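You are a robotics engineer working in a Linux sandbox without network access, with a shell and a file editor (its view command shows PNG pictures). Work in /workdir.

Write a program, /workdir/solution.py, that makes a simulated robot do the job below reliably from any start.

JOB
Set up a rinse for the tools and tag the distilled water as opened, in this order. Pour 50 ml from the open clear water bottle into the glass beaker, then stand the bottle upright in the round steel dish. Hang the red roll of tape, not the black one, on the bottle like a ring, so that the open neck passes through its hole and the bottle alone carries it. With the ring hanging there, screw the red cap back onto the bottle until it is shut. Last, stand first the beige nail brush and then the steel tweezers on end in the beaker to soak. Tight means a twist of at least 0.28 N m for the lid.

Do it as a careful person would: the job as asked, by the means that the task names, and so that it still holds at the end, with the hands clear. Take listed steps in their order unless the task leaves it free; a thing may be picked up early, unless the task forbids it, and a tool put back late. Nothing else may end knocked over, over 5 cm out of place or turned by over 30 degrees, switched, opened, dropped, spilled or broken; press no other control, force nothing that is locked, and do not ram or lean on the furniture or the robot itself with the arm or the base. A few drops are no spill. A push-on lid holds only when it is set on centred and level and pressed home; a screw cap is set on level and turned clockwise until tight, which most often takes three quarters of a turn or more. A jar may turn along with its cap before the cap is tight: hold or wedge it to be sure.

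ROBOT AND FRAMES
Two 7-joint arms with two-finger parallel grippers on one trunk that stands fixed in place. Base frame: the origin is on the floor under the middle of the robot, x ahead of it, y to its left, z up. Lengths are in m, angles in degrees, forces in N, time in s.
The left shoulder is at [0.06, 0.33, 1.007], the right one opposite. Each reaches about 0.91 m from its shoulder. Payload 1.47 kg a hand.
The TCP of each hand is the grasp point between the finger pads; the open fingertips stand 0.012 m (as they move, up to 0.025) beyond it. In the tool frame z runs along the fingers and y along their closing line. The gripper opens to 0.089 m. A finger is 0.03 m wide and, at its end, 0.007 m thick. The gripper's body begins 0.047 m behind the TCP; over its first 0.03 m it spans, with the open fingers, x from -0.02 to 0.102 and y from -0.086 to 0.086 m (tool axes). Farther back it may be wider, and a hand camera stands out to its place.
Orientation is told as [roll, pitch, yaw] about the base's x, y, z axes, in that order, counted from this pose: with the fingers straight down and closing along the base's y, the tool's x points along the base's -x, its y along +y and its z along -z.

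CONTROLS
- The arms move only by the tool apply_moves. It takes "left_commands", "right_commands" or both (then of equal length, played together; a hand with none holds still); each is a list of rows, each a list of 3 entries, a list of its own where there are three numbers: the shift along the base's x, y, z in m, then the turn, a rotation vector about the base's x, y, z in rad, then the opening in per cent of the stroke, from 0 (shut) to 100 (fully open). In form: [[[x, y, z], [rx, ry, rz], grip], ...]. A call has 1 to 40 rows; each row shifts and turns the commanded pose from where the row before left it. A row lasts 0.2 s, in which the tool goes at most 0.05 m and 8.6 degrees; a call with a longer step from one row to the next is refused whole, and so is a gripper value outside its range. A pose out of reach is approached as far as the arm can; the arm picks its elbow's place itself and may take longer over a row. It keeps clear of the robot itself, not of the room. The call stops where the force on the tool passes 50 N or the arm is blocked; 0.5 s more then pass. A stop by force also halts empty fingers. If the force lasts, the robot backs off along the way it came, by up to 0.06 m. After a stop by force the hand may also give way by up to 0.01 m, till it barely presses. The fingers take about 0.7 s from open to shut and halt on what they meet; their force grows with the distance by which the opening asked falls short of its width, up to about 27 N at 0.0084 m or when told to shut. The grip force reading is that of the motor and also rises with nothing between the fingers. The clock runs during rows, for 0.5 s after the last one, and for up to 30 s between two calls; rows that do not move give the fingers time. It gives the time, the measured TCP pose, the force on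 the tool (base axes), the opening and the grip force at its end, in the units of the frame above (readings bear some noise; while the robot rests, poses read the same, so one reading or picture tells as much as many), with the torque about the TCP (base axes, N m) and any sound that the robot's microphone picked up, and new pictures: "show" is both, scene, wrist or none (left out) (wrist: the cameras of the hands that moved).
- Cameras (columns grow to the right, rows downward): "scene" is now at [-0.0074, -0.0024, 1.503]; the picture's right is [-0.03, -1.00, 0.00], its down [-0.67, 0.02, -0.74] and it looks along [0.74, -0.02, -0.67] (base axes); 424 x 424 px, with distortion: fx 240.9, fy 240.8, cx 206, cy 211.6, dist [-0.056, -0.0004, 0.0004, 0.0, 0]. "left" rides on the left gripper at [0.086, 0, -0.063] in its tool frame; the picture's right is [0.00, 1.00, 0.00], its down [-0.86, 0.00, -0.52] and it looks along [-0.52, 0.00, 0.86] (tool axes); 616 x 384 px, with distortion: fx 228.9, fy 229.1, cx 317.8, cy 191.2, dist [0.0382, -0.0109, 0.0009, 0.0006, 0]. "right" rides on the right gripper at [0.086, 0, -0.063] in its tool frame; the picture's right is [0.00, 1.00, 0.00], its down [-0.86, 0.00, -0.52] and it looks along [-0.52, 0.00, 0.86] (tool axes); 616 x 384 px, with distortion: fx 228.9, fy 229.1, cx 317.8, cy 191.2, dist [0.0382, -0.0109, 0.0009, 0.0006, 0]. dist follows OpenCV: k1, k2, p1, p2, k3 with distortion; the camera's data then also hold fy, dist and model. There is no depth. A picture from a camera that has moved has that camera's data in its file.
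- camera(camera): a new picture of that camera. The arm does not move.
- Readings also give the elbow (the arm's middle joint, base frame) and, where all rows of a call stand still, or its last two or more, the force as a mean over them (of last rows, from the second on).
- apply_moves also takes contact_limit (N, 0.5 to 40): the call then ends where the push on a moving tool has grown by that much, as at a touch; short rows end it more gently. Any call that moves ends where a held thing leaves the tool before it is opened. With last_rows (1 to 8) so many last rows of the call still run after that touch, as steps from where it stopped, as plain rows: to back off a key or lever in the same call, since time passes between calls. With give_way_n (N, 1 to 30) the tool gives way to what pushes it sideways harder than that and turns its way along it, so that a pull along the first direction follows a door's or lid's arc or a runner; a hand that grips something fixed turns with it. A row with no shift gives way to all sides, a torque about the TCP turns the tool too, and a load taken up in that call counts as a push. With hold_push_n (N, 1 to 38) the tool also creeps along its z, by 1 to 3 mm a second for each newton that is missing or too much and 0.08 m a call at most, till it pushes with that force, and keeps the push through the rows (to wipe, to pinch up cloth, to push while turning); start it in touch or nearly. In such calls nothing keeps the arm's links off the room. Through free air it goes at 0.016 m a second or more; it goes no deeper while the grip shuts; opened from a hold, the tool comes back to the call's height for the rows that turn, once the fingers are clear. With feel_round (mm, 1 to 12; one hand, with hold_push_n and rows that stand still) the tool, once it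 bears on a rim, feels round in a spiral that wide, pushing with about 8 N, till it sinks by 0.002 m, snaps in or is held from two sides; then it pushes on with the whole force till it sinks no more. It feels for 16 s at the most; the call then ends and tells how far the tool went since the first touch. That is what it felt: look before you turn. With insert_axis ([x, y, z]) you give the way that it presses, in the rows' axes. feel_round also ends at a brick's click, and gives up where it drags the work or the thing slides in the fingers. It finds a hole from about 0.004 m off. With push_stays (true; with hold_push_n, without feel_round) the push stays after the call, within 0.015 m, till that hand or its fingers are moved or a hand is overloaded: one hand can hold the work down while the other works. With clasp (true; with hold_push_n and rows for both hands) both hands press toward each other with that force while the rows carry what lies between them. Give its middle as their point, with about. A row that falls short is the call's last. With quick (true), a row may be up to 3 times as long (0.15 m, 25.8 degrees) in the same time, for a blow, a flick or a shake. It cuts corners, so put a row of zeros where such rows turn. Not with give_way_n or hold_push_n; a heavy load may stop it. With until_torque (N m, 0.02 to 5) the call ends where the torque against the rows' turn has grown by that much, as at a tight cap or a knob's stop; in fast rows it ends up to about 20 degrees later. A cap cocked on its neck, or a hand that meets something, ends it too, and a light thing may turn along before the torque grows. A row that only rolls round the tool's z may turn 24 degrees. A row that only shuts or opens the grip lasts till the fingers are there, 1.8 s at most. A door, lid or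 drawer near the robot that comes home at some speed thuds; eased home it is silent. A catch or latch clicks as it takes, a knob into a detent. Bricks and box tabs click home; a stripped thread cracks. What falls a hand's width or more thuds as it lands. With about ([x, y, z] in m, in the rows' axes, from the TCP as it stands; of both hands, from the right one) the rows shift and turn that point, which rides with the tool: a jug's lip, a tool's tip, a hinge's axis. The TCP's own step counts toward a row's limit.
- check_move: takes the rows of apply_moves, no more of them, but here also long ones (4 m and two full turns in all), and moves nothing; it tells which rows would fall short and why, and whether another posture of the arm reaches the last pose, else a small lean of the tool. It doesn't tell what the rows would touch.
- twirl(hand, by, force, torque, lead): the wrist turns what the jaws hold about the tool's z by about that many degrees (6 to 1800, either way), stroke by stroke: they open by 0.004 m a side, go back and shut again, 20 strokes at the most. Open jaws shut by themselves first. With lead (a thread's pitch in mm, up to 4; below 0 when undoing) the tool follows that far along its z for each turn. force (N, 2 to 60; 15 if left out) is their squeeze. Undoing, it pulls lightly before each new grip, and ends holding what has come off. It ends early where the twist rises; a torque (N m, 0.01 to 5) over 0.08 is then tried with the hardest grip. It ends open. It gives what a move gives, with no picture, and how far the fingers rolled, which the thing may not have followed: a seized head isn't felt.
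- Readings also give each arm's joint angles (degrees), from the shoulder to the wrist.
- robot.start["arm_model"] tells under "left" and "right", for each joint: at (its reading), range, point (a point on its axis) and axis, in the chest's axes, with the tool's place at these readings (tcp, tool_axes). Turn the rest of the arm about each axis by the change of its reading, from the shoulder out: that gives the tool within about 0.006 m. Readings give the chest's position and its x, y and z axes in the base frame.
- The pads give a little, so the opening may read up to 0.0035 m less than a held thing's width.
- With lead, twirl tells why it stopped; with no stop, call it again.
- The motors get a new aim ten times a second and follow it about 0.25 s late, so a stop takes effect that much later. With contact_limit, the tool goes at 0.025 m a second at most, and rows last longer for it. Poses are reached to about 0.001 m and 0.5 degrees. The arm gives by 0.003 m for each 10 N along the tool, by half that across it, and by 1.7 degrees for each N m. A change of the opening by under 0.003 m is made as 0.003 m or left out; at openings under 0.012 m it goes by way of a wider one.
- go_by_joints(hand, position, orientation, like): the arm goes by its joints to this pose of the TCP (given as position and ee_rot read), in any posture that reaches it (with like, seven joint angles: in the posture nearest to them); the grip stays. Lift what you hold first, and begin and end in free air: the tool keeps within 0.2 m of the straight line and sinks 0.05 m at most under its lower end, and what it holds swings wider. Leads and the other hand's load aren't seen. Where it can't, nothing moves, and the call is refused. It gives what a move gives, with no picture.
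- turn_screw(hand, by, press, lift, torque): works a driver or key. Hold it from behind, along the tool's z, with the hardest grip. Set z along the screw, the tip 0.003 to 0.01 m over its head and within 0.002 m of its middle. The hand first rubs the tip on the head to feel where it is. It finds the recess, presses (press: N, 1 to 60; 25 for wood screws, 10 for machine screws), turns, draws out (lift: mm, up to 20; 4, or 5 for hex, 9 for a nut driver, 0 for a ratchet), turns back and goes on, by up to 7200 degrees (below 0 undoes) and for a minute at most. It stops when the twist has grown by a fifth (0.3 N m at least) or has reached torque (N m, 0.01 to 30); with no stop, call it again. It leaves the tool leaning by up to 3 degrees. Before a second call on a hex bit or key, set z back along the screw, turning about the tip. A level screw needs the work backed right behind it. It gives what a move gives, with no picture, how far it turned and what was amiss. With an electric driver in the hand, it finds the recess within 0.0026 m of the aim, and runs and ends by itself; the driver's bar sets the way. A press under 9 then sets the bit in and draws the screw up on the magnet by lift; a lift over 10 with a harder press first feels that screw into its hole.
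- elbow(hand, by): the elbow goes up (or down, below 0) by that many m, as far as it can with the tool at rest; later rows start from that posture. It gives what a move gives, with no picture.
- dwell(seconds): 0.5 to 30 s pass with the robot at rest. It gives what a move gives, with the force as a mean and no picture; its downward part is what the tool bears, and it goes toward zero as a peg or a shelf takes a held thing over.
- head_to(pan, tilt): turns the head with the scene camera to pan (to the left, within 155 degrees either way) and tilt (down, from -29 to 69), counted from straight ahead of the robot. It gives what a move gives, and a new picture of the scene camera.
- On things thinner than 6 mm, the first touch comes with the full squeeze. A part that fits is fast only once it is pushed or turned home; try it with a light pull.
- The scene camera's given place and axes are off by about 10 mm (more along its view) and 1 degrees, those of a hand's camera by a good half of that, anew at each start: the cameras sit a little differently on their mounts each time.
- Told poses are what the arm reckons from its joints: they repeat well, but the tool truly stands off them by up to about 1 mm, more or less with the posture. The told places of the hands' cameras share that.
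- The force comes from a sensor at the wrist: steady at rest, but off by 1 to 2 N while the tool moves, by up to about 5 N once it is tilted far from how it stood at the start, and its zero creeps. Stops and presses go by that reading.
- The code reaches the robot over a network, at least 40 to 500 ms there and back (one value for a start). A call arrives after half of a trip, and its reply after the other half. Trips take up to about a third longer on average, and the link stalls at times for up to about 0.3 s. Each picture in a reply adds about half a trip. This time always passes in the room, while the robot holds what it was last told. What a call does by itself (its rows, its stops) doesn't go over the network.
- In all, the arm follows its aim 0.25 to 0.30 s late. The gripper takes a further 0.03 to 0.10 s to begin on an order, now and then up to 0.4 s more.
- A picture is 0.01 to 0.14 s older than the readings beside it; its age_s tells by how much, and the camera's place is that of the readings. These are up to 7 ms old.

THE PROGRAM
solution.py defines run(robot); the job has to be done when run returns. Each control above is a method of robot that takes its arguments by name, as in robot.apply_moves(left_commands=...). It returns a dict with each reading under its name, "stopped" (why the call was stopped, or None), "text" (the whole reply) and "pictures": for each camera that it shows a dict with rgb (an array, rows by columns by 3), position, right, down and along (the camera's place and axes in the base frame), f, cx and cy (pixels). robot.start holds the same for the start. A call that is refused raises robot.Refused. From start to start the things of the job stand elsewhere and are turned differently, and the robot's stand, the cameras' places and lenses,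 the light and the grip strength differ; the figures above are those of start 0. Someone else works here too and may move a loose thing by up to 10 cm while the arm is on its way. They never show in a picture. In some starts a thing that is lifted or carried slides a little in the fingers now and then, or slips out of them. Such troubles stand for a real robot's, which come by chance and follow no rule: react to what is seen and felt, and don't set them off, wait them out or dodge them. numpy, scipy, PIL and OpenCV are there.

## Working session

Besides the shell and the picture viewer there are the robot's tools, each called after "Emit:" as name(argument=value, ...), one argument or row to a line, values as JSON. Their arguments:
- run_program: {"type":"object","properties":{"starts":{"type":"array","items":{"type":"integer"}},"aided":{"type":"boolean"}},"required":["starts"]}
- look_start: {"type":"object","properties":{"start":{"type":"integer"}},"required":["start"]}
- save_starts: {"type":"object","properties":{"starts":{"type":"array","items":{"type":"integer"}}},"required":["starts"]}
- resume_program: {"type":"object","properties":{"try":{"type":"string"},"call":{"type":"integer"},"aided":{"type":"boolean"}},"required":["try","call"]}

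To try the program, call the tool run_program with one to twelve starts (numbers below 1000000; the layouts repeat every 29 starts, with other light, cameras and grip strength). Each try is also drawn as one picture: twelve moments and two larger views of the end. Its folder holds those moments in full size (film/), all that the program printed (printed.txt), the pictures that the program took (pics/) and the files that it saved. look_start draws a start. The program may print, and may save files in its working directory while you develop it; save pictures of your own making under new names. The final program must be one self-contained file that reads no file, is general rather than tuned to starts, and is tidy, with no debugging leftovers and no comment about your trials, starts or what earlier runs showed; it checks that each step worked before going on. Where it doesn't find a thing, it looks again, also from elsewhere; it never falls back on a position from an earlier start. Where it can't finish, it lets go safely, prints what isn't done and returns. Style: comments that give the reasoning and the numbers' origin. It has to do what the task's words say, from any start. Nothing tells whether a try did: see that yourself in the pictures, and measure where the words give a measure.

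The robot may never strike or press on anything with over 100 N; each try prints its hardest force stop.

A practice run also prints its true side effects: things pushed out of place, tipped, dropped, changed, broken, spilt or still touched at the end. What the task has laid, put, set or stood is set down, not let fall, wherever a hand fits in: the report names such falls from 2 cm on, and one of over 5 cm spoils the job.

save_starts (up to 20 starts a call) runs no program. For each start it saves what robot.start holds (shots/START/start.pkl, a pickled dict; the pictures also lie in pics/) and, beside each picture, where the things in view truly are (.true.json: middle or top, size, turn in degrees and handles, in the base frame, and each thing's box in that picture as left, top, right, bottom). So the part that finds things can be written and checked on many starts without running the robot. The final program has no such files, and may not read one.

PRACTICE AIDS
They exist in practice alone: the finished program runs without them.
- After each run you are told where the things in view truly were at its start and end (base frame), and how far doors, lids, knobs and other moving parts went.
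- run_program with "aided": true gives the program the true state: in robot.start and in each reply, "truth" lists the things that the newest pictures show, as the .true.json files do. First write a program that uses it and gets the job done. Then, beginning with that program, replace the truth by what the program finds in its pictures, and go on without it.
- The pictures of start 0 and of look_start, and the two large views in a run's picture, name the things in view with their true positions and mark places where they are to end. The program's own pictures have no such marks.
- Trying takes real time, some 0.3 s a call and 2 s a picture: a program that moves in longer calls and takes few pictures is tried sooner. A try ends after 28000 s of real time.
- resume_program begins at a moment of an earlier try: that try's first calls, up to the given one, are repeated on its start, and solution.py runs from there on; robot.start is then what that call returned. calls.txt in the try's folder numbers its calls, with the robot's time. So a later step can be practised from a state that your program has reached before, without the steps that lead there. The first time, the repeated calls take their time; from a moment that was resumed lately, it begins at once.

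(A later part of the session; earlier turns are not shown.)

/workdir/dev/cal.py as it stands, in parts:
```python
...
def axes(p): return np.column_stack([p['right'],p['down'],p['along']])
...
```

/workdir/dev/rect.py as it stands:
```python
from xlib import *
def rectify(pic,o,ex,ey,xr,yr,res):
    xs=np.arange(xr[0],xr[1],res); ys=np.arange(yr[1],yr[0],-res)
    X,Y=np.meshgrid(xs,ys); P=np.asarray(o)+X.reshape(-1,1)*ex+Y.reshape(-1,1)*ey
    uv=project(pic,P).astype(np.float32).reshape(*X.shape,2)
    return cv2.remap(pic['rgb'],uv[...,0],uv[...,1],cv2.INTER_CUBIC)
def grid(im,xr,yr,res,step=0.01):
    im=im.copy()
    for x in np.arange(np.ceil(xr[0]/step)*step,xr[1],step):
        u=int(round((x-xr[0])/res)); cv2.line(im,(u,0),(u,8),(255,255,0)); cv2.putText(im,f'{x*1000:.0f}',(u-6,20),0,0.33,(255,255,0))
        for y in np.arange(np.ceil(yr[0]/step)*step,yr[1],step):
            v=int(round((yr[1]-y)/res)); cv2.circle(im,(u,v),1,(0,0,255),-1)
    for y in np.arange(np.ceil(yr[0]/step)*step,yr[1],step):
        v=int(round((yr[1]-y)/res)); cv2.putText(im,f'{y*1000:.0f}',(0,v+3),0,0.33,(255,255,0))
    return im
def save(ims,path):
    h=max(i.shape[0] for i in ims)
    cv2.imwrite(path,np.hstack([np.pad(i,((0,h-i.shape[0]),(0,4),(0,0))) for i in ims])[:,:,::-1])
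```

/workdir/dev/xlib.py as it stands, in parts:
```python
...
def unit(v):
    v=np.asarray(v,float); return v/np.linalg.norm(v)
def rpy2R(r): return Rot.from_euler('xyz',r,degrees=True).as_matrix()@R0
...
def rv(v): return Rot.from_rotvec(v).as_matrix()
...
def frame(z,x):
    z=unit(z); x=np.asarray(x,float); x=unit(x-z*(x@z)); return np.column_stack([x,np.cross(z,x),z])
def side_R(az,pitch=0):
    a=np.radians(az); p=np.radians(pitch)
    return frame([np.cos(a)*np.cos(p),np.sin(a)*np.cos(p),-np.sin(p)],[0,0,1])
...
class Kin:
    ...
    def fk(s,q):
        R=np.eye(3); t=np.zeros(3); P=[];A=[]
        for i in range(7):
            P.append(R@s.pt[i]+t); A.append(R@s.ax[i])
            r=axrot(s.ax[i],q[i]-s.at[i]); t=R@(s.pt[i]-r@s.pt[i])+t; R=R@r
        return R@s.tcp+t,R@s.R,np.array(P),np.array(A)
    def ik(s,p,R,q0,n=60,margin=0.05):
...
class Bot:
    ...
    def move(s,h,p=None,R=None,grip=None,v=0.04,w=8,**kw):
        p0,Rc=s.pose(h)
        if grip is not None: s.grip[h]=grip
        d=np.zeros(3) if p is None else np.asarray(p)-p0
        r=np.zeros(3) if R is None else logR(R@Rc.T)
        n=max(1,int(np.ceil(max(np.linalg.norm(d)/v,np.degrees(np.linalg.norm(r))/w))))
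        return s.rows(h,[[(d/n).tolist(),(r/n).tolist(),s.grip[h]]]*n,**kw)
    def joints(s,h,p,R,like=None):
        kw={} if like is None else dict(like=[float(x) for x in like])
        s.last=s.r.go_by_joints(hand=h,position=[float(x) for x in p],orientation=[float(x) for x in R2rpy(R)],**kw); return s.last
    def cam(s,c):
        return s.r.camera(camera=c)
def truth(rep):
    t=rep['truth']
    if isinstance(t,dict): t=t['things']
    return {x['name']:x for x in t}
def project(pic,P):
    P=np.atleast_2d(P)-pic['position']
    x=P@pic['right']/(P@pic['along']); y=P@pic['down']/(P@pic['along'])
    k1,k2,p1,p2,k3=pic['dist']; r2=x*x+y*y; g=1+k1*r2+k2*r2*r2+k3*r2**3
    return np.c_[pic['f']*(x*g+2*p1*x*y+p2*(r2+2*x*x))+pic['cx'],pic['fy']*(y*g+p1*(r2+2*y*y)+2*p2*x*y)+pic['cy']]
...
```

```bash
cd /workdir/dev; cat > t5.py <<'E'
from cal import *
from rect import save
OUT=pickle.load(open('calout.pkl','rb'))
ims=[]
for s,h in [(35,'right'),(31,'left')]:
    f=f'../runs/006_start{s}/log.pkl'; L=pickle.load(open(f,'rb')); x=OUT[f,1][:12].reshape(2,6)[int(h=='right')]
    im=np.max([r['pictures'][h]['rgb'] for r in L],0); pic=dict(L[1]['pictures'][h]); A=axes(pic)
    pic['position']=pic['position']+A@x[:3]; A=A@rv(x[3:]); pic['right'],pic['down'],pic['along']=A.T
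    p,R=np.array(L[1][h+'_position']),rpy2R(L[1][h+'_ee_rot'])
    im=(255*(im/255.)**0.6).astype(np.uint8); im=cv2.resize(im,None,fx=4,fy=4,interpolation=cv2.INTER_CUBIC)
    for sg in (-1,1):
      for z in (0.012,0,-0.012,-0.024):
        for X,Y in [(0.015,0.0445),(0.015,0.0515),(-0.015,0.0445)]:
            u=project(pic,p+R@[X,sg*Y,z])[0]; cv2.circle(im,tuple(np.round((u+0.5)*4-0.5).astype(int)),3,(255,0,0),-1)
    ims.append(im[230*4:,90*4:540*4])
cv2.imwrite('../v/a.png',np.vstack(ims)[:,:,::-1])
E
python3 t5.py
```

```text
(no output)
```

View /workdir/v/a.png

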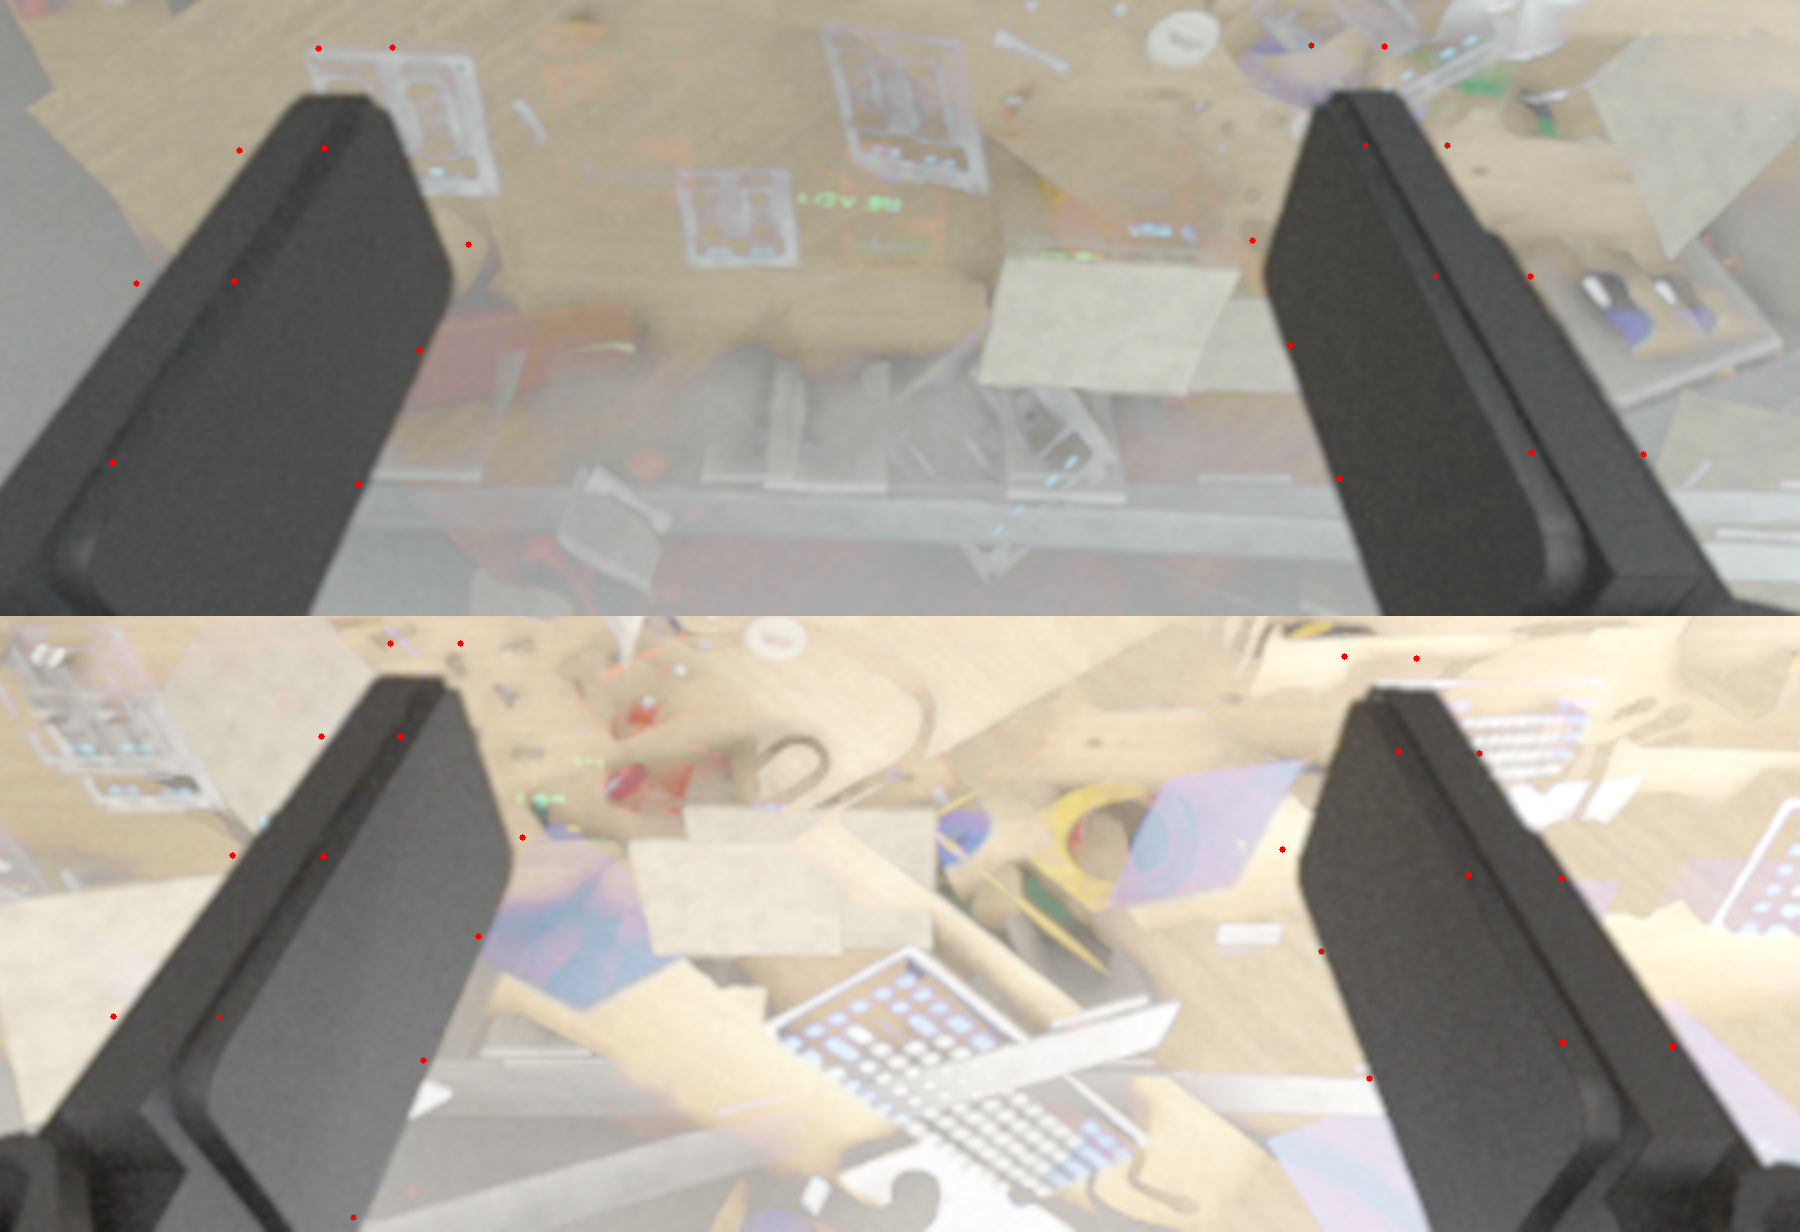

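```bash
cd /workdir/dev; cat > t6.py <<'E'
from cal import *
from scipy.ndimage import map_coordinates
np.set_printoptions(precision=2,suppress=True,linewidth=170)
OUT=pickle.load(open('calout.pkl','rb'))
def model(m):
    Y,Zb,Xc,Za,Yd,sk=m; S=[]
    for sg in(-1,1):
        S+=[([0.009,sg*Y,Zb+sk],[-0.009,sg*Y,Zb-sk]),([Xc,sg*Y,0.002],[Xc,sg*Y,-0.018]),([0.015,sg*0.047,Za],[0.015,sg*0.0495,Za]),([0.015,sg*Yd,0.004],[0.015,sg*Yd,-0.003])]
    return np.array(S)
def mounted(pic,x):
    pic=dict(pic); A=axes(pic); pic['position']=pic['position']+A@x[:3]; pic['right'],pic['down'],pic['along']=(A@rv(x[3:])).T; return pic
m0=np.array([0.0445,0.008,-0.015,0.0075,0.051,0]); D=[]; NP=[8,10,3,5]*2
for (f,k),X in OUT.items():
    if k!=1: continue
    L=pickle.load(open(f,'rb'))
    for i,h in enumerate(('left','right')):
        x=X[:12].reshape(2,6)[i]; g=np.max([r['pictures'][h]['rgb'].astype(float).mean(2) for r in L],0)
        p,R=np.array(L[1][h+'_position']),rpy2R(L[1][h+'_ee_rot']); pic=dict(L[1]['pictures'][h])
        pic['position']=R.T@(pic['position']-p)
        for a in('right','down','along'): pic[a]=R.T@pic[a]
        if not D: print(pic['position']*1000,axes(pic)*100)
        pts=[]
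        for j,(a,b) in enumerate(model(m0)):
            uv=project(mounted(pic,x),np.linspace(a,b,NP[j])); t=unit(uv[-1]-uv[0]); n=np.array([t[1],-t[0]])
            c=project(mounted(pic,x),[[0,np.sign(a[1])*0.047,-0.004]])[0]
            if (uv.mean(0)-c)@n<0: n=-n
            s=np.arange(-7,7.01,0.25); Q=uv[:,None]+s[None,:,None]*n; v=map_coordinates(g,[Q[...,1],Q[...,0]],order=1)
            d=v[:,6:]-v[:,:-6]; o=[]
            for row,vv in zip(d,v):
                k0=np.argmax(row>0.5*row.max()); k1=k0+np.argmax(row[k0:k0+10]); w=np.clip(row[max(k1-6,0):k1+7]-0.4*row[k1],0,None); o.append(w@s[3:-3][max(k1-6,0):k1+7]/w.sum())
            pts.append(uv+np.array(o)[:,None]*n)
        D.append((pic,x,pts))
def res(m,pic,x,pts):
    r=[]
    for (a,b),q in zip(model(m),pts):
        uv=project(mounted(pic,x),np.linspace(a,b,len(q))); t=unit(uv[-1]-uv[0]); r.append((q-uv)@[t[1],-t[0]]/np.sqrt(len(q)))
    return np.concatenate(r)
sig=np.array([.0007,.0008,.0012,.001,.001,.001])
def f(v):
    m=m0+v[:6]*0.001; d=v[6:].reshape(-1,6)
    return np.concatenate([res(m,p,x+dd*sig,q)/0.2 for (p,x,q),dd in zip(D,d)]+[d.ravel(),v[:6]/3])
o=least_squares(f,np.zeros(6+6*len(D)),loss='soft_l1',max_nfev=8); m=m0+o.x[:6]*0.001; print(m*1000)
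d=o.x[6:].reshape(-1,6)*sig; print('mean',d.mean(0)*1000,'sd',d.std(0)*1000)
r=np.array([[np.sqrt(len(a))*a.mean() for a in np.split(res(m,p,x+dd,q),np.cumsum(NP)[:-1])] for (p,x,q),dd in zip(D,d)]); print(r.mean(0),r.std(0))
r=np.array([[np.sqrt(len(a))*a.mean() for a in np.split(res(m,p,x,q),np.cumsum(NP)[:-1])] for (p,x,q),dd in zip(D,d)]); print(r.mean(0),r.std(0))
E
time python3 t6.py
```

```text
[ 86.51   0.2  -63.6 ] [[  0.07 -85.56 -51.76]
 [100.     0.07   0.01]
 [  0.03 -51.76  85.56]]
[ 44.15   8.73 -14.78   8.16  51.31   0.02]
mean [-0.69  0.04 -0.03 -0.01 -0.14  0.12] sd [0.87 0.92 0.55 0.13 0.2  0.13]
[-0.02  0.19  0.23  0.11  0.01  0.21  0.07 -0.13] [0.27 0.35 0.41 0.45 0.34 0.41 0.22 1.28]
[1.5  1.78 0.19 1.68 1.46 1.76 0.13 1.38] [2.   2.1  2.15 2.38 2.18 2.4  2.32 2.48]
real	0m27.087s
user	0m27.736s
sys	0m0.195s
```

```bash
cd /workdir
cd dev; cat > e5.py <<'E'
import os
def solve(k,p,R,n=25,prev=None):
    rng=np.random.default_rng(0); best=None
    for i in range(n):
        q=k.ik(np.asarray(p,float),R,prev if (i==0 and prev is not None) else rng.uniform(k.rng[:,0],k.rng[:,1])*0.7,n=40,margin=0.15)
        if q is None: continue
        _,_,P,_=k.fk(q)
        if P[3,2]<1.0 or P[5,2]<0.85: continue
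        c=np.abs(q-prev).max() if prev is not None else 0
        if best is None or c<best[0]: best=(c,q)
    return None if best is None else best[1]
def yawR(y): return rpy2R([0,0,y])
def run(robot):
    np.set_printoptions(precision=4,suppress=True,linewidth=150)
    mode=int(os.getcwd().split('start')[-1])//29
    b=Bot(robot); out=open('log.txt','w')
    def log(*a): print(*a,file=out,flush=True)
    def st(h,tag):
        r=b.last; log(tag,r['t'],r[h+'_position'],r[h+'_ft_force'],r[h+'_torque'],r[h+'_gripper_width'],r[h+'_finger_force'],np.degrees(b.q(h)).round(),r['stopped'],[l for l in r['text'].split('\n') if ': [' not in l and '_' not in l and not l.startswith('t:')])
    def look(c,*names):
        r=b.cam(c); log('  pic',c,[(t['name'],t.get('centre'),t.get('yaw'),t.get('tilt'),t.get('foot_top_z')) for t in r['truth'] if t['name'] in names])
    def go(h,p,R):
        q=solve(b.kin[h],p,R,prev=b.q(h)); t=b.last['t']; b.joints(h,p,R,like=np.degrees(q)); log('go',np.degrees(q).round(),np.degrees(b.q(h)).round(),round(b.last['t']-t,1))
    B=np.array([0.656,0.072,0.89]); D=np.array([0.665,0.22,0.904]); K=np.array([0.588,-0.233,0.754])
    if mode in(0,1,3):
        b.move('left',[0.45,0.42,1.12],yawR(60))
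        az=25; d=side_R(az)[:,2]
        b.joints('right',B-0.12*d+[0,0,0.15],side_R(az),like=[119.3, 19.7, -80.6, 133.0, -160.4, 43.2, -170])
        b.move('right',B-0.12*d,side_R(az))
        if mode==3:
            look('right'); b.move('right',B-0.06*d,side_R(az)); look('right')
        b.move('right',B,side_R(az),v=0.02); b.move('right',grip=0)
        b.move('right',B+[0,0,0.07],v=0.025)
    if mode==3:
        look('right')
        b.move('right',B+[0,0,0.13],v=0.03)
        Ru=side_R(10); z=Ru[:,2]; lipT=np.array([0.103,0.013,0])
        def pose(th):
            R=rv(z*np.radians(th))@Ru; return np.array([K[0],K[1],0.845+np.interp(th,[0,45,70,80,90],[0.27,0.19,0.06,0.035,0.022])])-0.005*Ru[:,1]-R@lipT,R
        b.move('right',*pose(0),v=0.035); b.move('right',*pose(45),v=0.035,w=7); p,R=pose(70)
        b.move('right',p-0.08*z+[0,0,0.05]+0.03*Ru[:,1],R,v=0.03,w=7); look('right')
        b.move('right',p,R,v=0.03); look('right')
        b.move('right',*pose(88),v=0.02,w=4); look('right'); look('scene')
        def scale(n):
            o=[]
            for i in range(n):
                b.last=r=robot.apply_moves(right_commands=[[[0,0,0],[0,0,0],0]]); o.append((r['t'],round((np.array(r['right_torque'])+np.cross(0.155*z,r['right_ft_force']))@np.cross([0,0,1],z)/0.155,2)))
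            log(o)
        scale(6)
        for th in (91,92,93,94): b.move('right',*pose(th),v=0.02,w=1); log(th); scale(4)
        look('right')
        b.move('right',*pose(88),v=0.02,w=3); scale(6); look('right')
        b.move('right',*pose(70),v=0.03,w=5); b.move('right',*pose(45),v=0.035,w=7); b.move('right',*pose(0),v=0.035,w=7)
        b.move('right',B+[0,0,0.13],side_R(25),v=0.035); b.move('right',B+[0,0,0.002],v=0.03); b.move('right',grip=100); b.move('right',B-0.1*d,v=0.03)
        b.move('right',[0.6,-0.1,1.08],side_R(0))
        go('left',[0.47,0.17,1.12],frame([0.2,-1,-0.5],[0,0,1])); look('left'); st('right','R'); b.move('right',grip=37); look('left')
        b.move('right',[0.6,-0.1,1.08],rv([np.pi/2,0,0])@side_R(0)); look('left'); st('right','R'); b.move('right',grip=100); look('left')
    if mode in(0,1):
        b.move('right',D+[0,0,0.06],side_R(42),v=0.035); b.move('right',D+[0,0,0.008],v=0.03)
        b.move('right',D-[0,0,0.01],v=0.003,contact_limit=2); st('right','down'); b.move('right',grip=100)
        d=side_R(42)[:,2]; b.move('right',D-0.11*d,v=0.03); b.move('right',D-0.13*d+[0,0,0.05]); look('right','distilled water bottle')
        N=np.array(truth(b.cam('right'))['distilled water bottle']['centre']); N[2]=1.007
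        ext={100:0.012,70:0.019,37:0.023}
        if mode==0:
            for g in (100,70,37,10):
                b.move('left',[0.545,0.42,0.785],yawR(30),grip=g); b.move('left',[0.545,0.42,0.75],v=0.002,contact_limit=2); st('left',f'touch {g}'); ext[g]=b.pose('left')[0][2]-0.75
                b.move('left',b.pose('left')[0]+[0,0,0.01])
            b.move('left',[0.545,0.42,0.85],grip=100)
        Tp=np.array([0.529,0.31,0.75+ext[70]+0.005])
        b.move('left',Tp+[0,0,0.08],yawR(90)); b.move('left',Tp,v=0.02); look('left'); b.move('left',grip=0); st('left','tape'); 
        b.move('left',Tp+[0,0,0.31]); look('left','insulating tape')
        off=np.array([0.0025,0,0])*mode; dz=Tp[2]-0.75
        b.move('left',N+[0,0,dz+0.04]+off); look('left'); b.move('left',N+[0,0,dz+0.005]+off); look('right','insulating tape')
        b.move('left',N+[0,0,dz-0.05]+off,v=0.002,contact_limit=2); st('left','ring down'); look('right','insulating tape','distilled water bottle'); look('left')
        b.move('left',grip=100); st('left','open'); b.move('left',N+[0,0,0.08]); look('right','insulating tape','distilled water bottle'); look('left')
        b.move('right',[0.45,-0.18,1.0],side_R(20))
        C=np.array([0.57,0.12,0.75+ext[37]+0.009])
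        b.move('left',C+[0,0,0.3],yawR(46),grip=65); b.move('left',C+[0,0,0.06]); look('left'); b.move('left',C,v=0.02); look('left'); b.move('left',grip=0); st('left','cap')
        b.move('left',C+[0,0,0.31]); look('left','lid'); dz=C[2]-0.75
        b.move('left',N+[0,0,dz+0.04]+off,yawR(120)); look('left')
        G=np.array([N[0],N[1],0.764+0.11])
        b.move('right',G-0.13*d+[0,0,0.07],side_R(42)); look('right','lid'); b.move('right',G-0.1*d); b.move('right',G,v=0.025); b.move('right',grip=0); st('right','hold'); look('left','distilled water bottle')
        b.move('left',N+[0,0,dz+0.004]+off); look('right')
        b.move('left',N+[0,0,dz-0.03]+off,v=0.001,contact_limit=3); st('left','cap down'); look('left','lid','distilled water bottle','insulating tape'); look('right')
        for i in range(2):
            b.last=robot.twirl(hand='left',by=720,force=25,torque=0.4,lead=3); st('left','twirl'); look('left','lid','distilled water bottle','insulating tape')
        b.move('left',grip=65); b.move('left',N+[0,0,0.1]); b.move('right',grip=100); b.move('right',G-0.11*d,v=0.03); b.move('right',G-0.08*d+[0,0,0.1]); look('right','lid','distilled water bottle','insulating tape')
    if mode==2:
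        b.move('left',[0.45,0.42,1.12],yawR(60)); Z=np.array([0,0,1.])
        u=np.array([np.cos(np.radians(32)),np.sin(np.radians(32)),0]); be=np.radians(50); R=frame(np.cos(be)*u-np.sin(be)*Z,u+Z)
        c=np.array([0.573,-0.352,0.772]); G=c-0.047*u; G[2]=0.781
        go('right',G+[0,0,0.25],R); b.move('right',G-0.08*R[:,2],grip=70); look('right'); b.move('right',G,v=0.02); look('right'); b.move('right',grip=0); st('right','brush'); look('right','nail brush')
        b.move('right',G+[0,0,0.25]); look('right','nail brush')
        w=np.array([np.cos(np.radians(150)),np.sin(np.radians(150)),0]); M=np.column_stack([-Z,w,np.cross(-Z,w)])@np.column_stack([u,Z,np.cross(u,Z)]).T
        foot=K+[0,0,0.0]; P=foot+M@(G-(c+0.0475*u)); R2=M@R
        go('right',P+[0,0,0.2],R2); b.move('right',P+[0,0,0.11],R2); look('right','nail brush','lab beaker')
        go('left',[0.55,0.05,1.1],frame([0.1,-0.4,-1],[0,1,0]) if 0 else frame([0.1,-1,-0.6],[0,0,1])); look('left')
        b.move('right',P+[0,0,0.025],v=0.015,contact_limit=3); st('right','in'); b.move('right',P-[0,0,0.003],v=0.002,contact_limit=2); st('right','in'); log(P); look('right','nail brush','lab beaker'); look('left')
        b.move('right',grip=47); st('right','open'); look('right','nail brush','lab beaker'); p,_=b.pose('right'); b.move('right',p+[0,0,0.04],v=0.01); b.move('right',p+[0,0,0.2],grip=100); look('right','nail brush','lab beaker')
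        u=-np.array([np.cos(np.radians(-3)),np.sin(np.radians(-3)),0]); R=frame(-Z,-u); c=np.array([0.646,-0.481,0.7545]); G=c-0.05*u; G[2]=0.75+0.025+0.002
        go('right',G+[0,0,0.25],R); b.move('right',G+[0,0,0.06],grip=35); look('right'); b.move('right',G+[0,0,0.004],v=0.02); look('right'); b.move('right',G,grip=20); b.move('right',grip=0); st('right','tw'); look('right','tweezers')
        b.move('right',G+[0,0,0.25]); look('right','tweezers')
        w=-np.array([np.cos(np.radians(10)),np.sin(np.radians(10)),0]); M=np.column_stack([-Z,w,np.cross(-Z,w)])@np.column_stack([u,Z,np.cross(u,Z)]).T
        P=K+[-0.022,-0.005,0]+M@(G-(c+0.06*u)); R2=M@R
        b.joints('right',P+[0,0,0.22],R2,like=[119.3, 19.7, -80.6, 133.0, -160.4, 43.2, -160]); b.move('right',P+[0,0,0.11],R2); look('right','tweezers','nail brush'); look('left')
        b.move('right',P-[0,0,0.003],v=0.005,contact_limit=2); st('right','in'); log(P); look('right','tweezers','nail brush','lab beaker'); look('left')
        b.move('right',grip=25); p,_=b.pose('right'); b.move('right',p-0.05*R2[:,2]+[0,0,0.01],v=0.015); b.move('right',p-0.08*R2[:,2]+[0,0,0.05],grip=100); look('right','tweezers','nail brush','lab beaker')
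E
cat > t7.py <<'E'
from xlib import *
exec(open('e5.py').read())
s=pickle.load(open('../shots/0/start.pkl','rb')); k=Kin(s,'right'); kl=Kin(s,'left'); Z=np.array([0,0,1.]); K=np.array([0.588,-0.233,0.754])
def sh(k,p,R,prev):
    q=solve(k,p,R,prev=prev); print(None if q is None else np.degrees(q).round()); return prev if q is None else q
u=np.array([np.cos(np.radians(32)),np.sin(np.radians(32)),0]); be=np.radians(50); R=frame(np.cos(be)*u-np.sin(be)*Z,u+Z)
c=np.array([0.573,-0.352,0.772]); G=c-0.047*u; G[2]=0.781
q=sh(k,G+[0,0,.25],R,k.at); q=sh(k,G,R,q)
for a in (120,150,180,210,240):
    w=np.array([np.cos(np.radians(a)),np.sin(np.radians(a)),0]); M=np.column_stack([-Z,w,np.cross(-Z,w)])@np.column_stack([u,Z,np.cross(u,Z)]).T
    P=K+M@(G-(c+0.0475*u)); print(a); q2=sh(k,P+[0,0,.2],M@R,q); q2=sh(k,P,M@R,q2)
u=-np.array([np.cos(np.radians(-3)),np.sin(np.radians(-3)),0]); R=frame(-Z,-u); G=np.array([0.696,-0.484,0.777])
q=sh(k,G+[0,0,.25],R,q); sh(k,G,R,q)
sh(kl,[0.55,0.05,1.1],frame([0.1,-1,-0.6],[0,0,1]),kl.at); sh(kl,[0.47,0.17,1.12],frame([0.2,-1,-0.5],[0,0,1]),kl.at)
E
python3 t7.py
```

```text
[ 15. -21. -27. 138.  32.  35. -67.]
[  36.   22.  -48.  139.  104.   40. -132.]
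120
[ 98.  23. -79. 109. -30.  62. -85.]
[ 82.  41. -61. 119. -24.  39. -72.]
150
[ 131.   24. -116.  131.  -31.   28. -107.]
[ 91.  43. -77. 137. -45.   0. -75.]
180
[ -23.  -18.   33.  143.   -8.    3. -159.]
[-114.  -29.  125.  149.   -8.  -35. -147.]
210
[  80.  -41.  -72.  137.  -54.   16. -166.]
[ 104.  -58. -107.  131. -130.   15. -114.]
240
[138. -94. -44.  93.  96. -86.  -8.]
[ 120.  -30. -118.  131.   59.   22.   60.]
[  8.  53. -58.  43.  43.  99. -25.]
[ 19.  63. -53.  74.  51.  67. -35.]
[  32.    1.  -20.  111.   66.   64. -102.]
[ 47. -29. -43. 133.  50.  58. -97.]
```

```bash
cd /workdir; sed -i 's/np.cos(np.radians(150)),np.sin(np.radians(150))/np.cos(np.radians(120)),np.sin(np.radians(120))/' dev/e5.py; cat dev/xlib.py dev/e5.py > solution.py
```

```text
(no output)
```

Emit:
run_program(
  starts=[0,29,58,87],
  aided=true,
)

```text
start 0: the program ran to its end; ended at 143 s after 76 calls; force stops 0; side effects: none; picture: runs/007_start0/film.png
truly, at the start (base frame, m): distilled water bottle middle [0.656, 0.072, 0.871], turned 106.0 degrees; lab beaker middle [0.59, -0.234, 0.797], turned 161.0 degrees; parts dish top [0.665, 0.22, 0.764], turned -90.0 degrees; insulating tape middle [0.529, 0.31, 0.759], turned -80.0 degrees; nail brush middle [0.573, -0.352, 0.767], turned -148.0 degrees; beaker top [0.588, -0.233, 0.754], turned 161.0 degrees; tweezers middle [0.646, -0.481, 0.754], turned 177.0 degrees
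truly, at the end (base frame, m): distilled water bottle middle [0.668, 0.22, 0.885], turned 121.0 degrees; lab beaker middle [0.59, -0.234, 0.797], turned 161.0 degrees; parts dish top [0.665, 0.22, 0.764], turned -90.0 degrees; insulating tape middle [0.668, 0.22, 0.975], turned -89.0 degrees; nail brush middle [0.573, -0.352, 0.767], turned -148.0 degrees; tweezers middle [0.646, -0.481, 0.754], turned 177.0 degrees; lid middle [0.668, 0.22, 0.999], turned 72.0 degrees; steel parts dish middle [0.665, 0.22, 0.771], turned -90.0 degrees; circuit board middle [0.806, 0.178, 0.76], turned -114.0 degrees; solder wick middle [0.795, 0.114, 0.754], turned -115.0 degrees; circuit board middle [0.806, 0.268, 0.76], turned -86.0 degrees; case screw middle [0.858, 0.137, 0.753], turned 110.0 degrees; case screw middle [0.868, 0.186, 0.753], turned -70.0 degrees; case screw middle [0.878, 0.162, 0.753], turned 25.0 degrees; circuit board middle [0.884, 0.254, 0.76], turned -59.0 degrees; insulating tape middle [0.625, 0.46, 0.759], turned -90.0 degrees
truly, parts that move: copy socket jaw slides from 0 (shut) to 5 (open) mm: 0 at the start, 0 to 0 on the way, 0 at the end; eraser timer dial turns from 0 (shut) to 270 (open) degrees: 0 at the start, 0 to 0 on the way, 0 at the end; fume fan switch turns from 0 (shut) to 44 (open) degrees: -0 at the start, -0 to -0 on the way, -0 at the end; tester bay spring slides from 0 (shut) to 4 (open) mm: -0 at the start, -0 to -0 on the way, -0 at the end
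STOP stopped in row 5 (right hand): the force on the tool changed by as much as was asked; the commanded pose now lies on the row's line, as far along as the tool got
STOP stopped in row 14 (left hand): the force on the tool changed by as much as was asked; the commanded pose now lies on the row's line, as far along as the tool got
STOP stopped in row 10 (left hand): the force on the tool changed by as much as was asked; the commanded pose now lies on the row's line, as far along as the tool got
STOP stopped in row 7 (left hand): the force on the tool changed by as much as was asked; the commanded pose now lies on the row's line, as far along as the tool got
STOP stopped in row 7 (left hand): the force on the tool changed by as much as was asked; the commanded pose now lies on the row's line, as far along as the tool got
STOP stopped in row 26 (left hand): the force on the tool changed by as much as was asked; the commanded pose now lies on the row's line, as far along as the tool got
STOP stopped in row 24 (left hand): the force on the tool changed by as much as was asked; the commanded pose now lies on the row's line, as far along as the tool got

start 29: the program ran to its end; ended at 132 s after 63 calls; force stops 0; side effects: none; picture: runs/007_start29/film.png
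truly, at the start (base frame, m): distilled water bottle middle [0.656, 0.072, 0.871], turned 106.0 degrees; lab beaker middle [0.59, -0.234, 0.797], turned 161.0 degrees; parts dish top [0.665, 0.22, 0.764], turned -90.0 degrees; insulating tape middle [0.529, 0.31, 0.759], turned -80.0 degrees; nail brush middle [0.573, -0.352, 0.767], turned -148.0 degrees; beaker top [0.588, -0.233, 0.754], turned 161.0 degrees; tweezers middle [0.646, -0.481, 0.754], turned 177.0 degrees
truly, at the end (base frame, m): distilled water bottle middle [0.667, 0.219, 0.885], turned 118.0 degrees; lab beaker middle [0.59, -0.234, 0.797], turned 161.0 degrees; insulating tape middle [0.667, 0.22, 0.975], turned -92.0 degrees; nail brush middle [0.573, -0.352, 0.767], turned -148.0 degrees; beaker top [0.588, -0.233, 0.754], turned 161.0 degrees; tweezers middle [0.646, -0.481, 0.754], turned 177.0 degrees; lid middle [0.667, 0.219, 0.999], turned -39.0 degrees; steel parts dish middle [0.665, 0.22, 0.771], turned -90.0 degrees; circuit board middle [0.806, 0.178, 0.76], turned -114.0 degrees; solder wick middle [0.795, 0.114, 0.754], turned -115.0 degrees; circuit board middle [0.806, 0.268, 0.76], turned -86.0 degrees; circuit board middle [0.884, 0.254, 0.76], turned -59.0 degrees; insulating tape middle [0.625, 0.46, 0.759], turned -90.0 degrees; eraser timer dial middle [0.898, 0.043, 0.786], turned to 0.0 degrees (shut 0.0, open 270.0); memory chip middle [0.866, 0.016, 0.753], turned -27.0 degrees; fume fan switch middle [0.976, 0.305, 0.909], turned to -0.0 degrees (shut 0.0, open 44.0)
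truly, parts that move: copy socket jaw slides from 0 (shut) to 5 (open) mm: 0 at the start, 0 to 0 on the way, 0 at the end; eraser timer dial turns from 0 (shut) to 270 (open) degrees: 0 at the start, 0 to 0 on the way, 0 at the end; fume fan switch turns from 0 (shut) to 44 (open) degrees: -0 at the start, -0 to -0 on the way, -0 at the end; tester bay spring slides from 0 (shut) to 4 (open) mm: -0 at the start, -0 to -0 on the way, -0 at the end
STOP stopped in row 5 (right hand): the force on the tool changed by as much as was asked; the commanded pose now lies on the row's line, as far along as the tool got
STOP stopped in row 24 (left hand): the force on the tool changed by as much as was asked; the commanded pose now lies on the row's line, as far along as the tool got
STOP stopped in row 9 (left hand): the force on the tool changed by as much as was asked; the commanded pose now lies on the row's line, as far along as the tool got

start 58: the program ran to its end; ended at 63 s after 45 calls; force stops 0; side effects: none; picture: runs/007_start58/film.png
truly, at the start (base frame, m): distilled water bottle middle [0.656, 0.072, 0.871], turned 106.0 degrees; lab beaker middle [0.59, -0.234, 0.797], turned 161.0 degrees; parts dish top [0.665, 0.22, 0.764], turned -90.0 degrees; insulating tape middle [0.529, 0.31, 0.759], turned -80.0 degrees; nail brush middle [0.573, -0.352, 0.767], turned -148.0 degrees; beaker top [0.588, -0.233, 0.754], turned 161.0 degrees; tweezers middle [0.646, -0.481, 0.754], turned 177.0 degrees
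truly, at the end (base frame, m): distilled water bottle middle [0.656, 0.072, 0.871], turned 106.0 degrees; lab beaker middle [0.59, -0.234, 0.797], turned 160.0 degrees; parts dish top [0.665, 0.22, 0.764], turned -90.0 degrees; insulating tape middle [0.529, 0.31, 0.759], turned -80.0 degrees; nail brush middle [0.594, -0.241, 0.801], turned -58.0 degrees; tweezers middle [0.563, -0.237, 0.814], turned 9.0 degrees; lid middle [0.57, 0.12, 0.761], turned -90.0 degrees; steel parts dish middle [0.665, 0.22, 0.771], turned -90.0 degrees; rechargeable battery middle [0.798, -0.406, 0.757], turned -81.0 degrees; memory chip middle [0.779, 0.011, 0.753], turned -102.0 degrees; memory chip middle [0.784, 0.062, 0.753], turned -66.0 degrees; rechargeable battery middle [0.812, -0.445, 0.757], turned -98.0 degrees; rechargeable battery middle [0.791, -0.484, 0.757], turned -76.0 degrees; solder wick middle [0.795, 0.114, 0.754], turned -115.0 degrees; tester dial middle [0.878, -0.226, 0.788], turned to 0.0 degrees (shut 0.0, open 180.0); battery tester middle [0.875, -0.212, 0.769], turned -90.0 degrees
truly, parts that move: tester dial turns from 0 (shut) to 180 (open) degrees: 0 at the start, 0 to 0 on the way, 0 at the end; top desk pedestal drawer slides from 0 (shut) to 455 (open) mm: 0 at the start, 0 to 0 on the way, 0 at the end; second charger bay spring slides from 0 (shut) to 4 (open) mm: -0 at the start, -0 to -0 on the way, -0 at the end; first charger bay spring slides from 0 (shut) to 4 (open) mm: -0 at the start, -0 to -0 on the way, -0 at the end; tester bay spring slides from 0 (shut) to 4 (open) mm: -0 at the start, -0 to -0 on the way, -0 at the end; copy socket jaw slides from 0 (shut) to 5 (open) mm: 0 at the start, 0 to 0 on the way, 0 at the end; contact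 cleaner bottle trigger turns from 0 (shut) to 20 (open) degrees: -0 at the start, -0 to -0 on the way, -0 at the end; copy socket lever turns from 0 (shut) to 80 (open) degrees: 0 at the start, 0 to 0 on the way, 0 at the end
STOP stopped in row 10 (right hand): the force on the tool changed by as much as was asked; the commanded pose now lies on the row's line, as far along as the tool got
STOP stopped in row 23 (right hand): the force on the tool changed by as much as was asked; the commanded pose now lies on the row's line, as far along as the tool got

start 87: the program ran to its end; ended at 79 s after 71 calls; force stops 0; side effects: none; picture: runs/007_start87/film.png
truly, at the start (base frame, m): distilled water bottle middle [0.656, 0.072, 0.871], turned 106.0 degrees; lab beaker middle [0.59, -0.234, 0.797], turned 161.0 degrees; parts dish top [0.665, 0.22, 0.764], turned -90.0 degrees; insulating tape middle [0.529, 0.31, 0.759], turned -80.0 degrees; nail brush middle [0.573, -0.352, 0.767], turned -148.0 degrees; beaker top [0.588, -0.233, 0.754], turned 161.0 degrees; tweezers middle [0.646, -0.481, 0.754], turned 177.0 degrees
truly, at the end (base frame, m): distilled water bottle middle [0.656, 0.072, 0.871], turned 106.0 degrees; lab beaker middle [0.59, -0.234, 0.797], turned 161.0 degrees; parts dish top [0.665, 0.22, 0.764], turned -90.0 degrees; insulating tape middle [0.529, 0.31, 0.759], turned -80.0 degrees; nail brush middle [0.573, -0.352, 0.767], turned -148.0 degrees; lid middle [0.57, 0.12, 0.761], turned -90.0 degrees; tester bay spring middle [0.816, -0.19, 0.784], slid to -0.0 (shut 0.0, open 0.004); copy socket lever middle [0.867, -0.104, 0.804], turned to 0.0 degrees (shut 0.0, open 80.0); memory chip middle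 [0.779, 0.011, 0.753], turned -102.0 degrees; copy socket jaw middle [0.869, -0.073, 0.79], slid to 0.0 (shut 0.0, open 0.005); memory chip middle [0.784, 0.062, 0.753], turned -66.0 degrees; steel parts dish middle [0.665, 0.22, 0.771], turned -90.0 degrees; memory chip middle [0.822, 0.038, 0.753], turned -128.0 degrees; write button middle [0.896, -0.089, 0.784], slid to -0.0 (shut 0.0, open 0.003); check button middle [0.896, -0.051, 0.784], slid to -0.0 (shut 0.0, open 0.003); tester dial middle [0.878, -0.226, 0.788], turned to 0.0 degrees (shut 0.0, open 180.0)
truly, parts that move: copy socket jaw slides from 0 (shut) to 5 (open) mm: 0 at the start, 0 to 0 on the way, 0 at the end; eraser timer dial turns from 0 (shut) to 270 (open) degrees: 0 at the start, 0 to 0 on the way, 0 at the end; copy socket lever turns from 0 (shut) to 80 (open) degrees: 0 at the start, 0 to 0 on the way, 0 at the end; write button slides from 0 (shut) to 3 (open) mm: -0 at the start, -0 to -0 on the way, -0 at the end; check button slides from 0 (shut) to 3 (open) mm: -0 at the start, -0 to -0 on the way, -0 at the end; tester bay spring slides from 0 (shut) to 4 (open) mm: -0 at the start, -0 to -0 on the way, -0 at the end; first charger bay spring slides from 0 (shut) to 4 (open) mm: -0 at the start, -0 to -0 on the way, -0 at the end; tester dial turns from 0 (shut) to 180 (open) degrees: 0 at the start, 0 to 0 on the way, 0 at the end
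```

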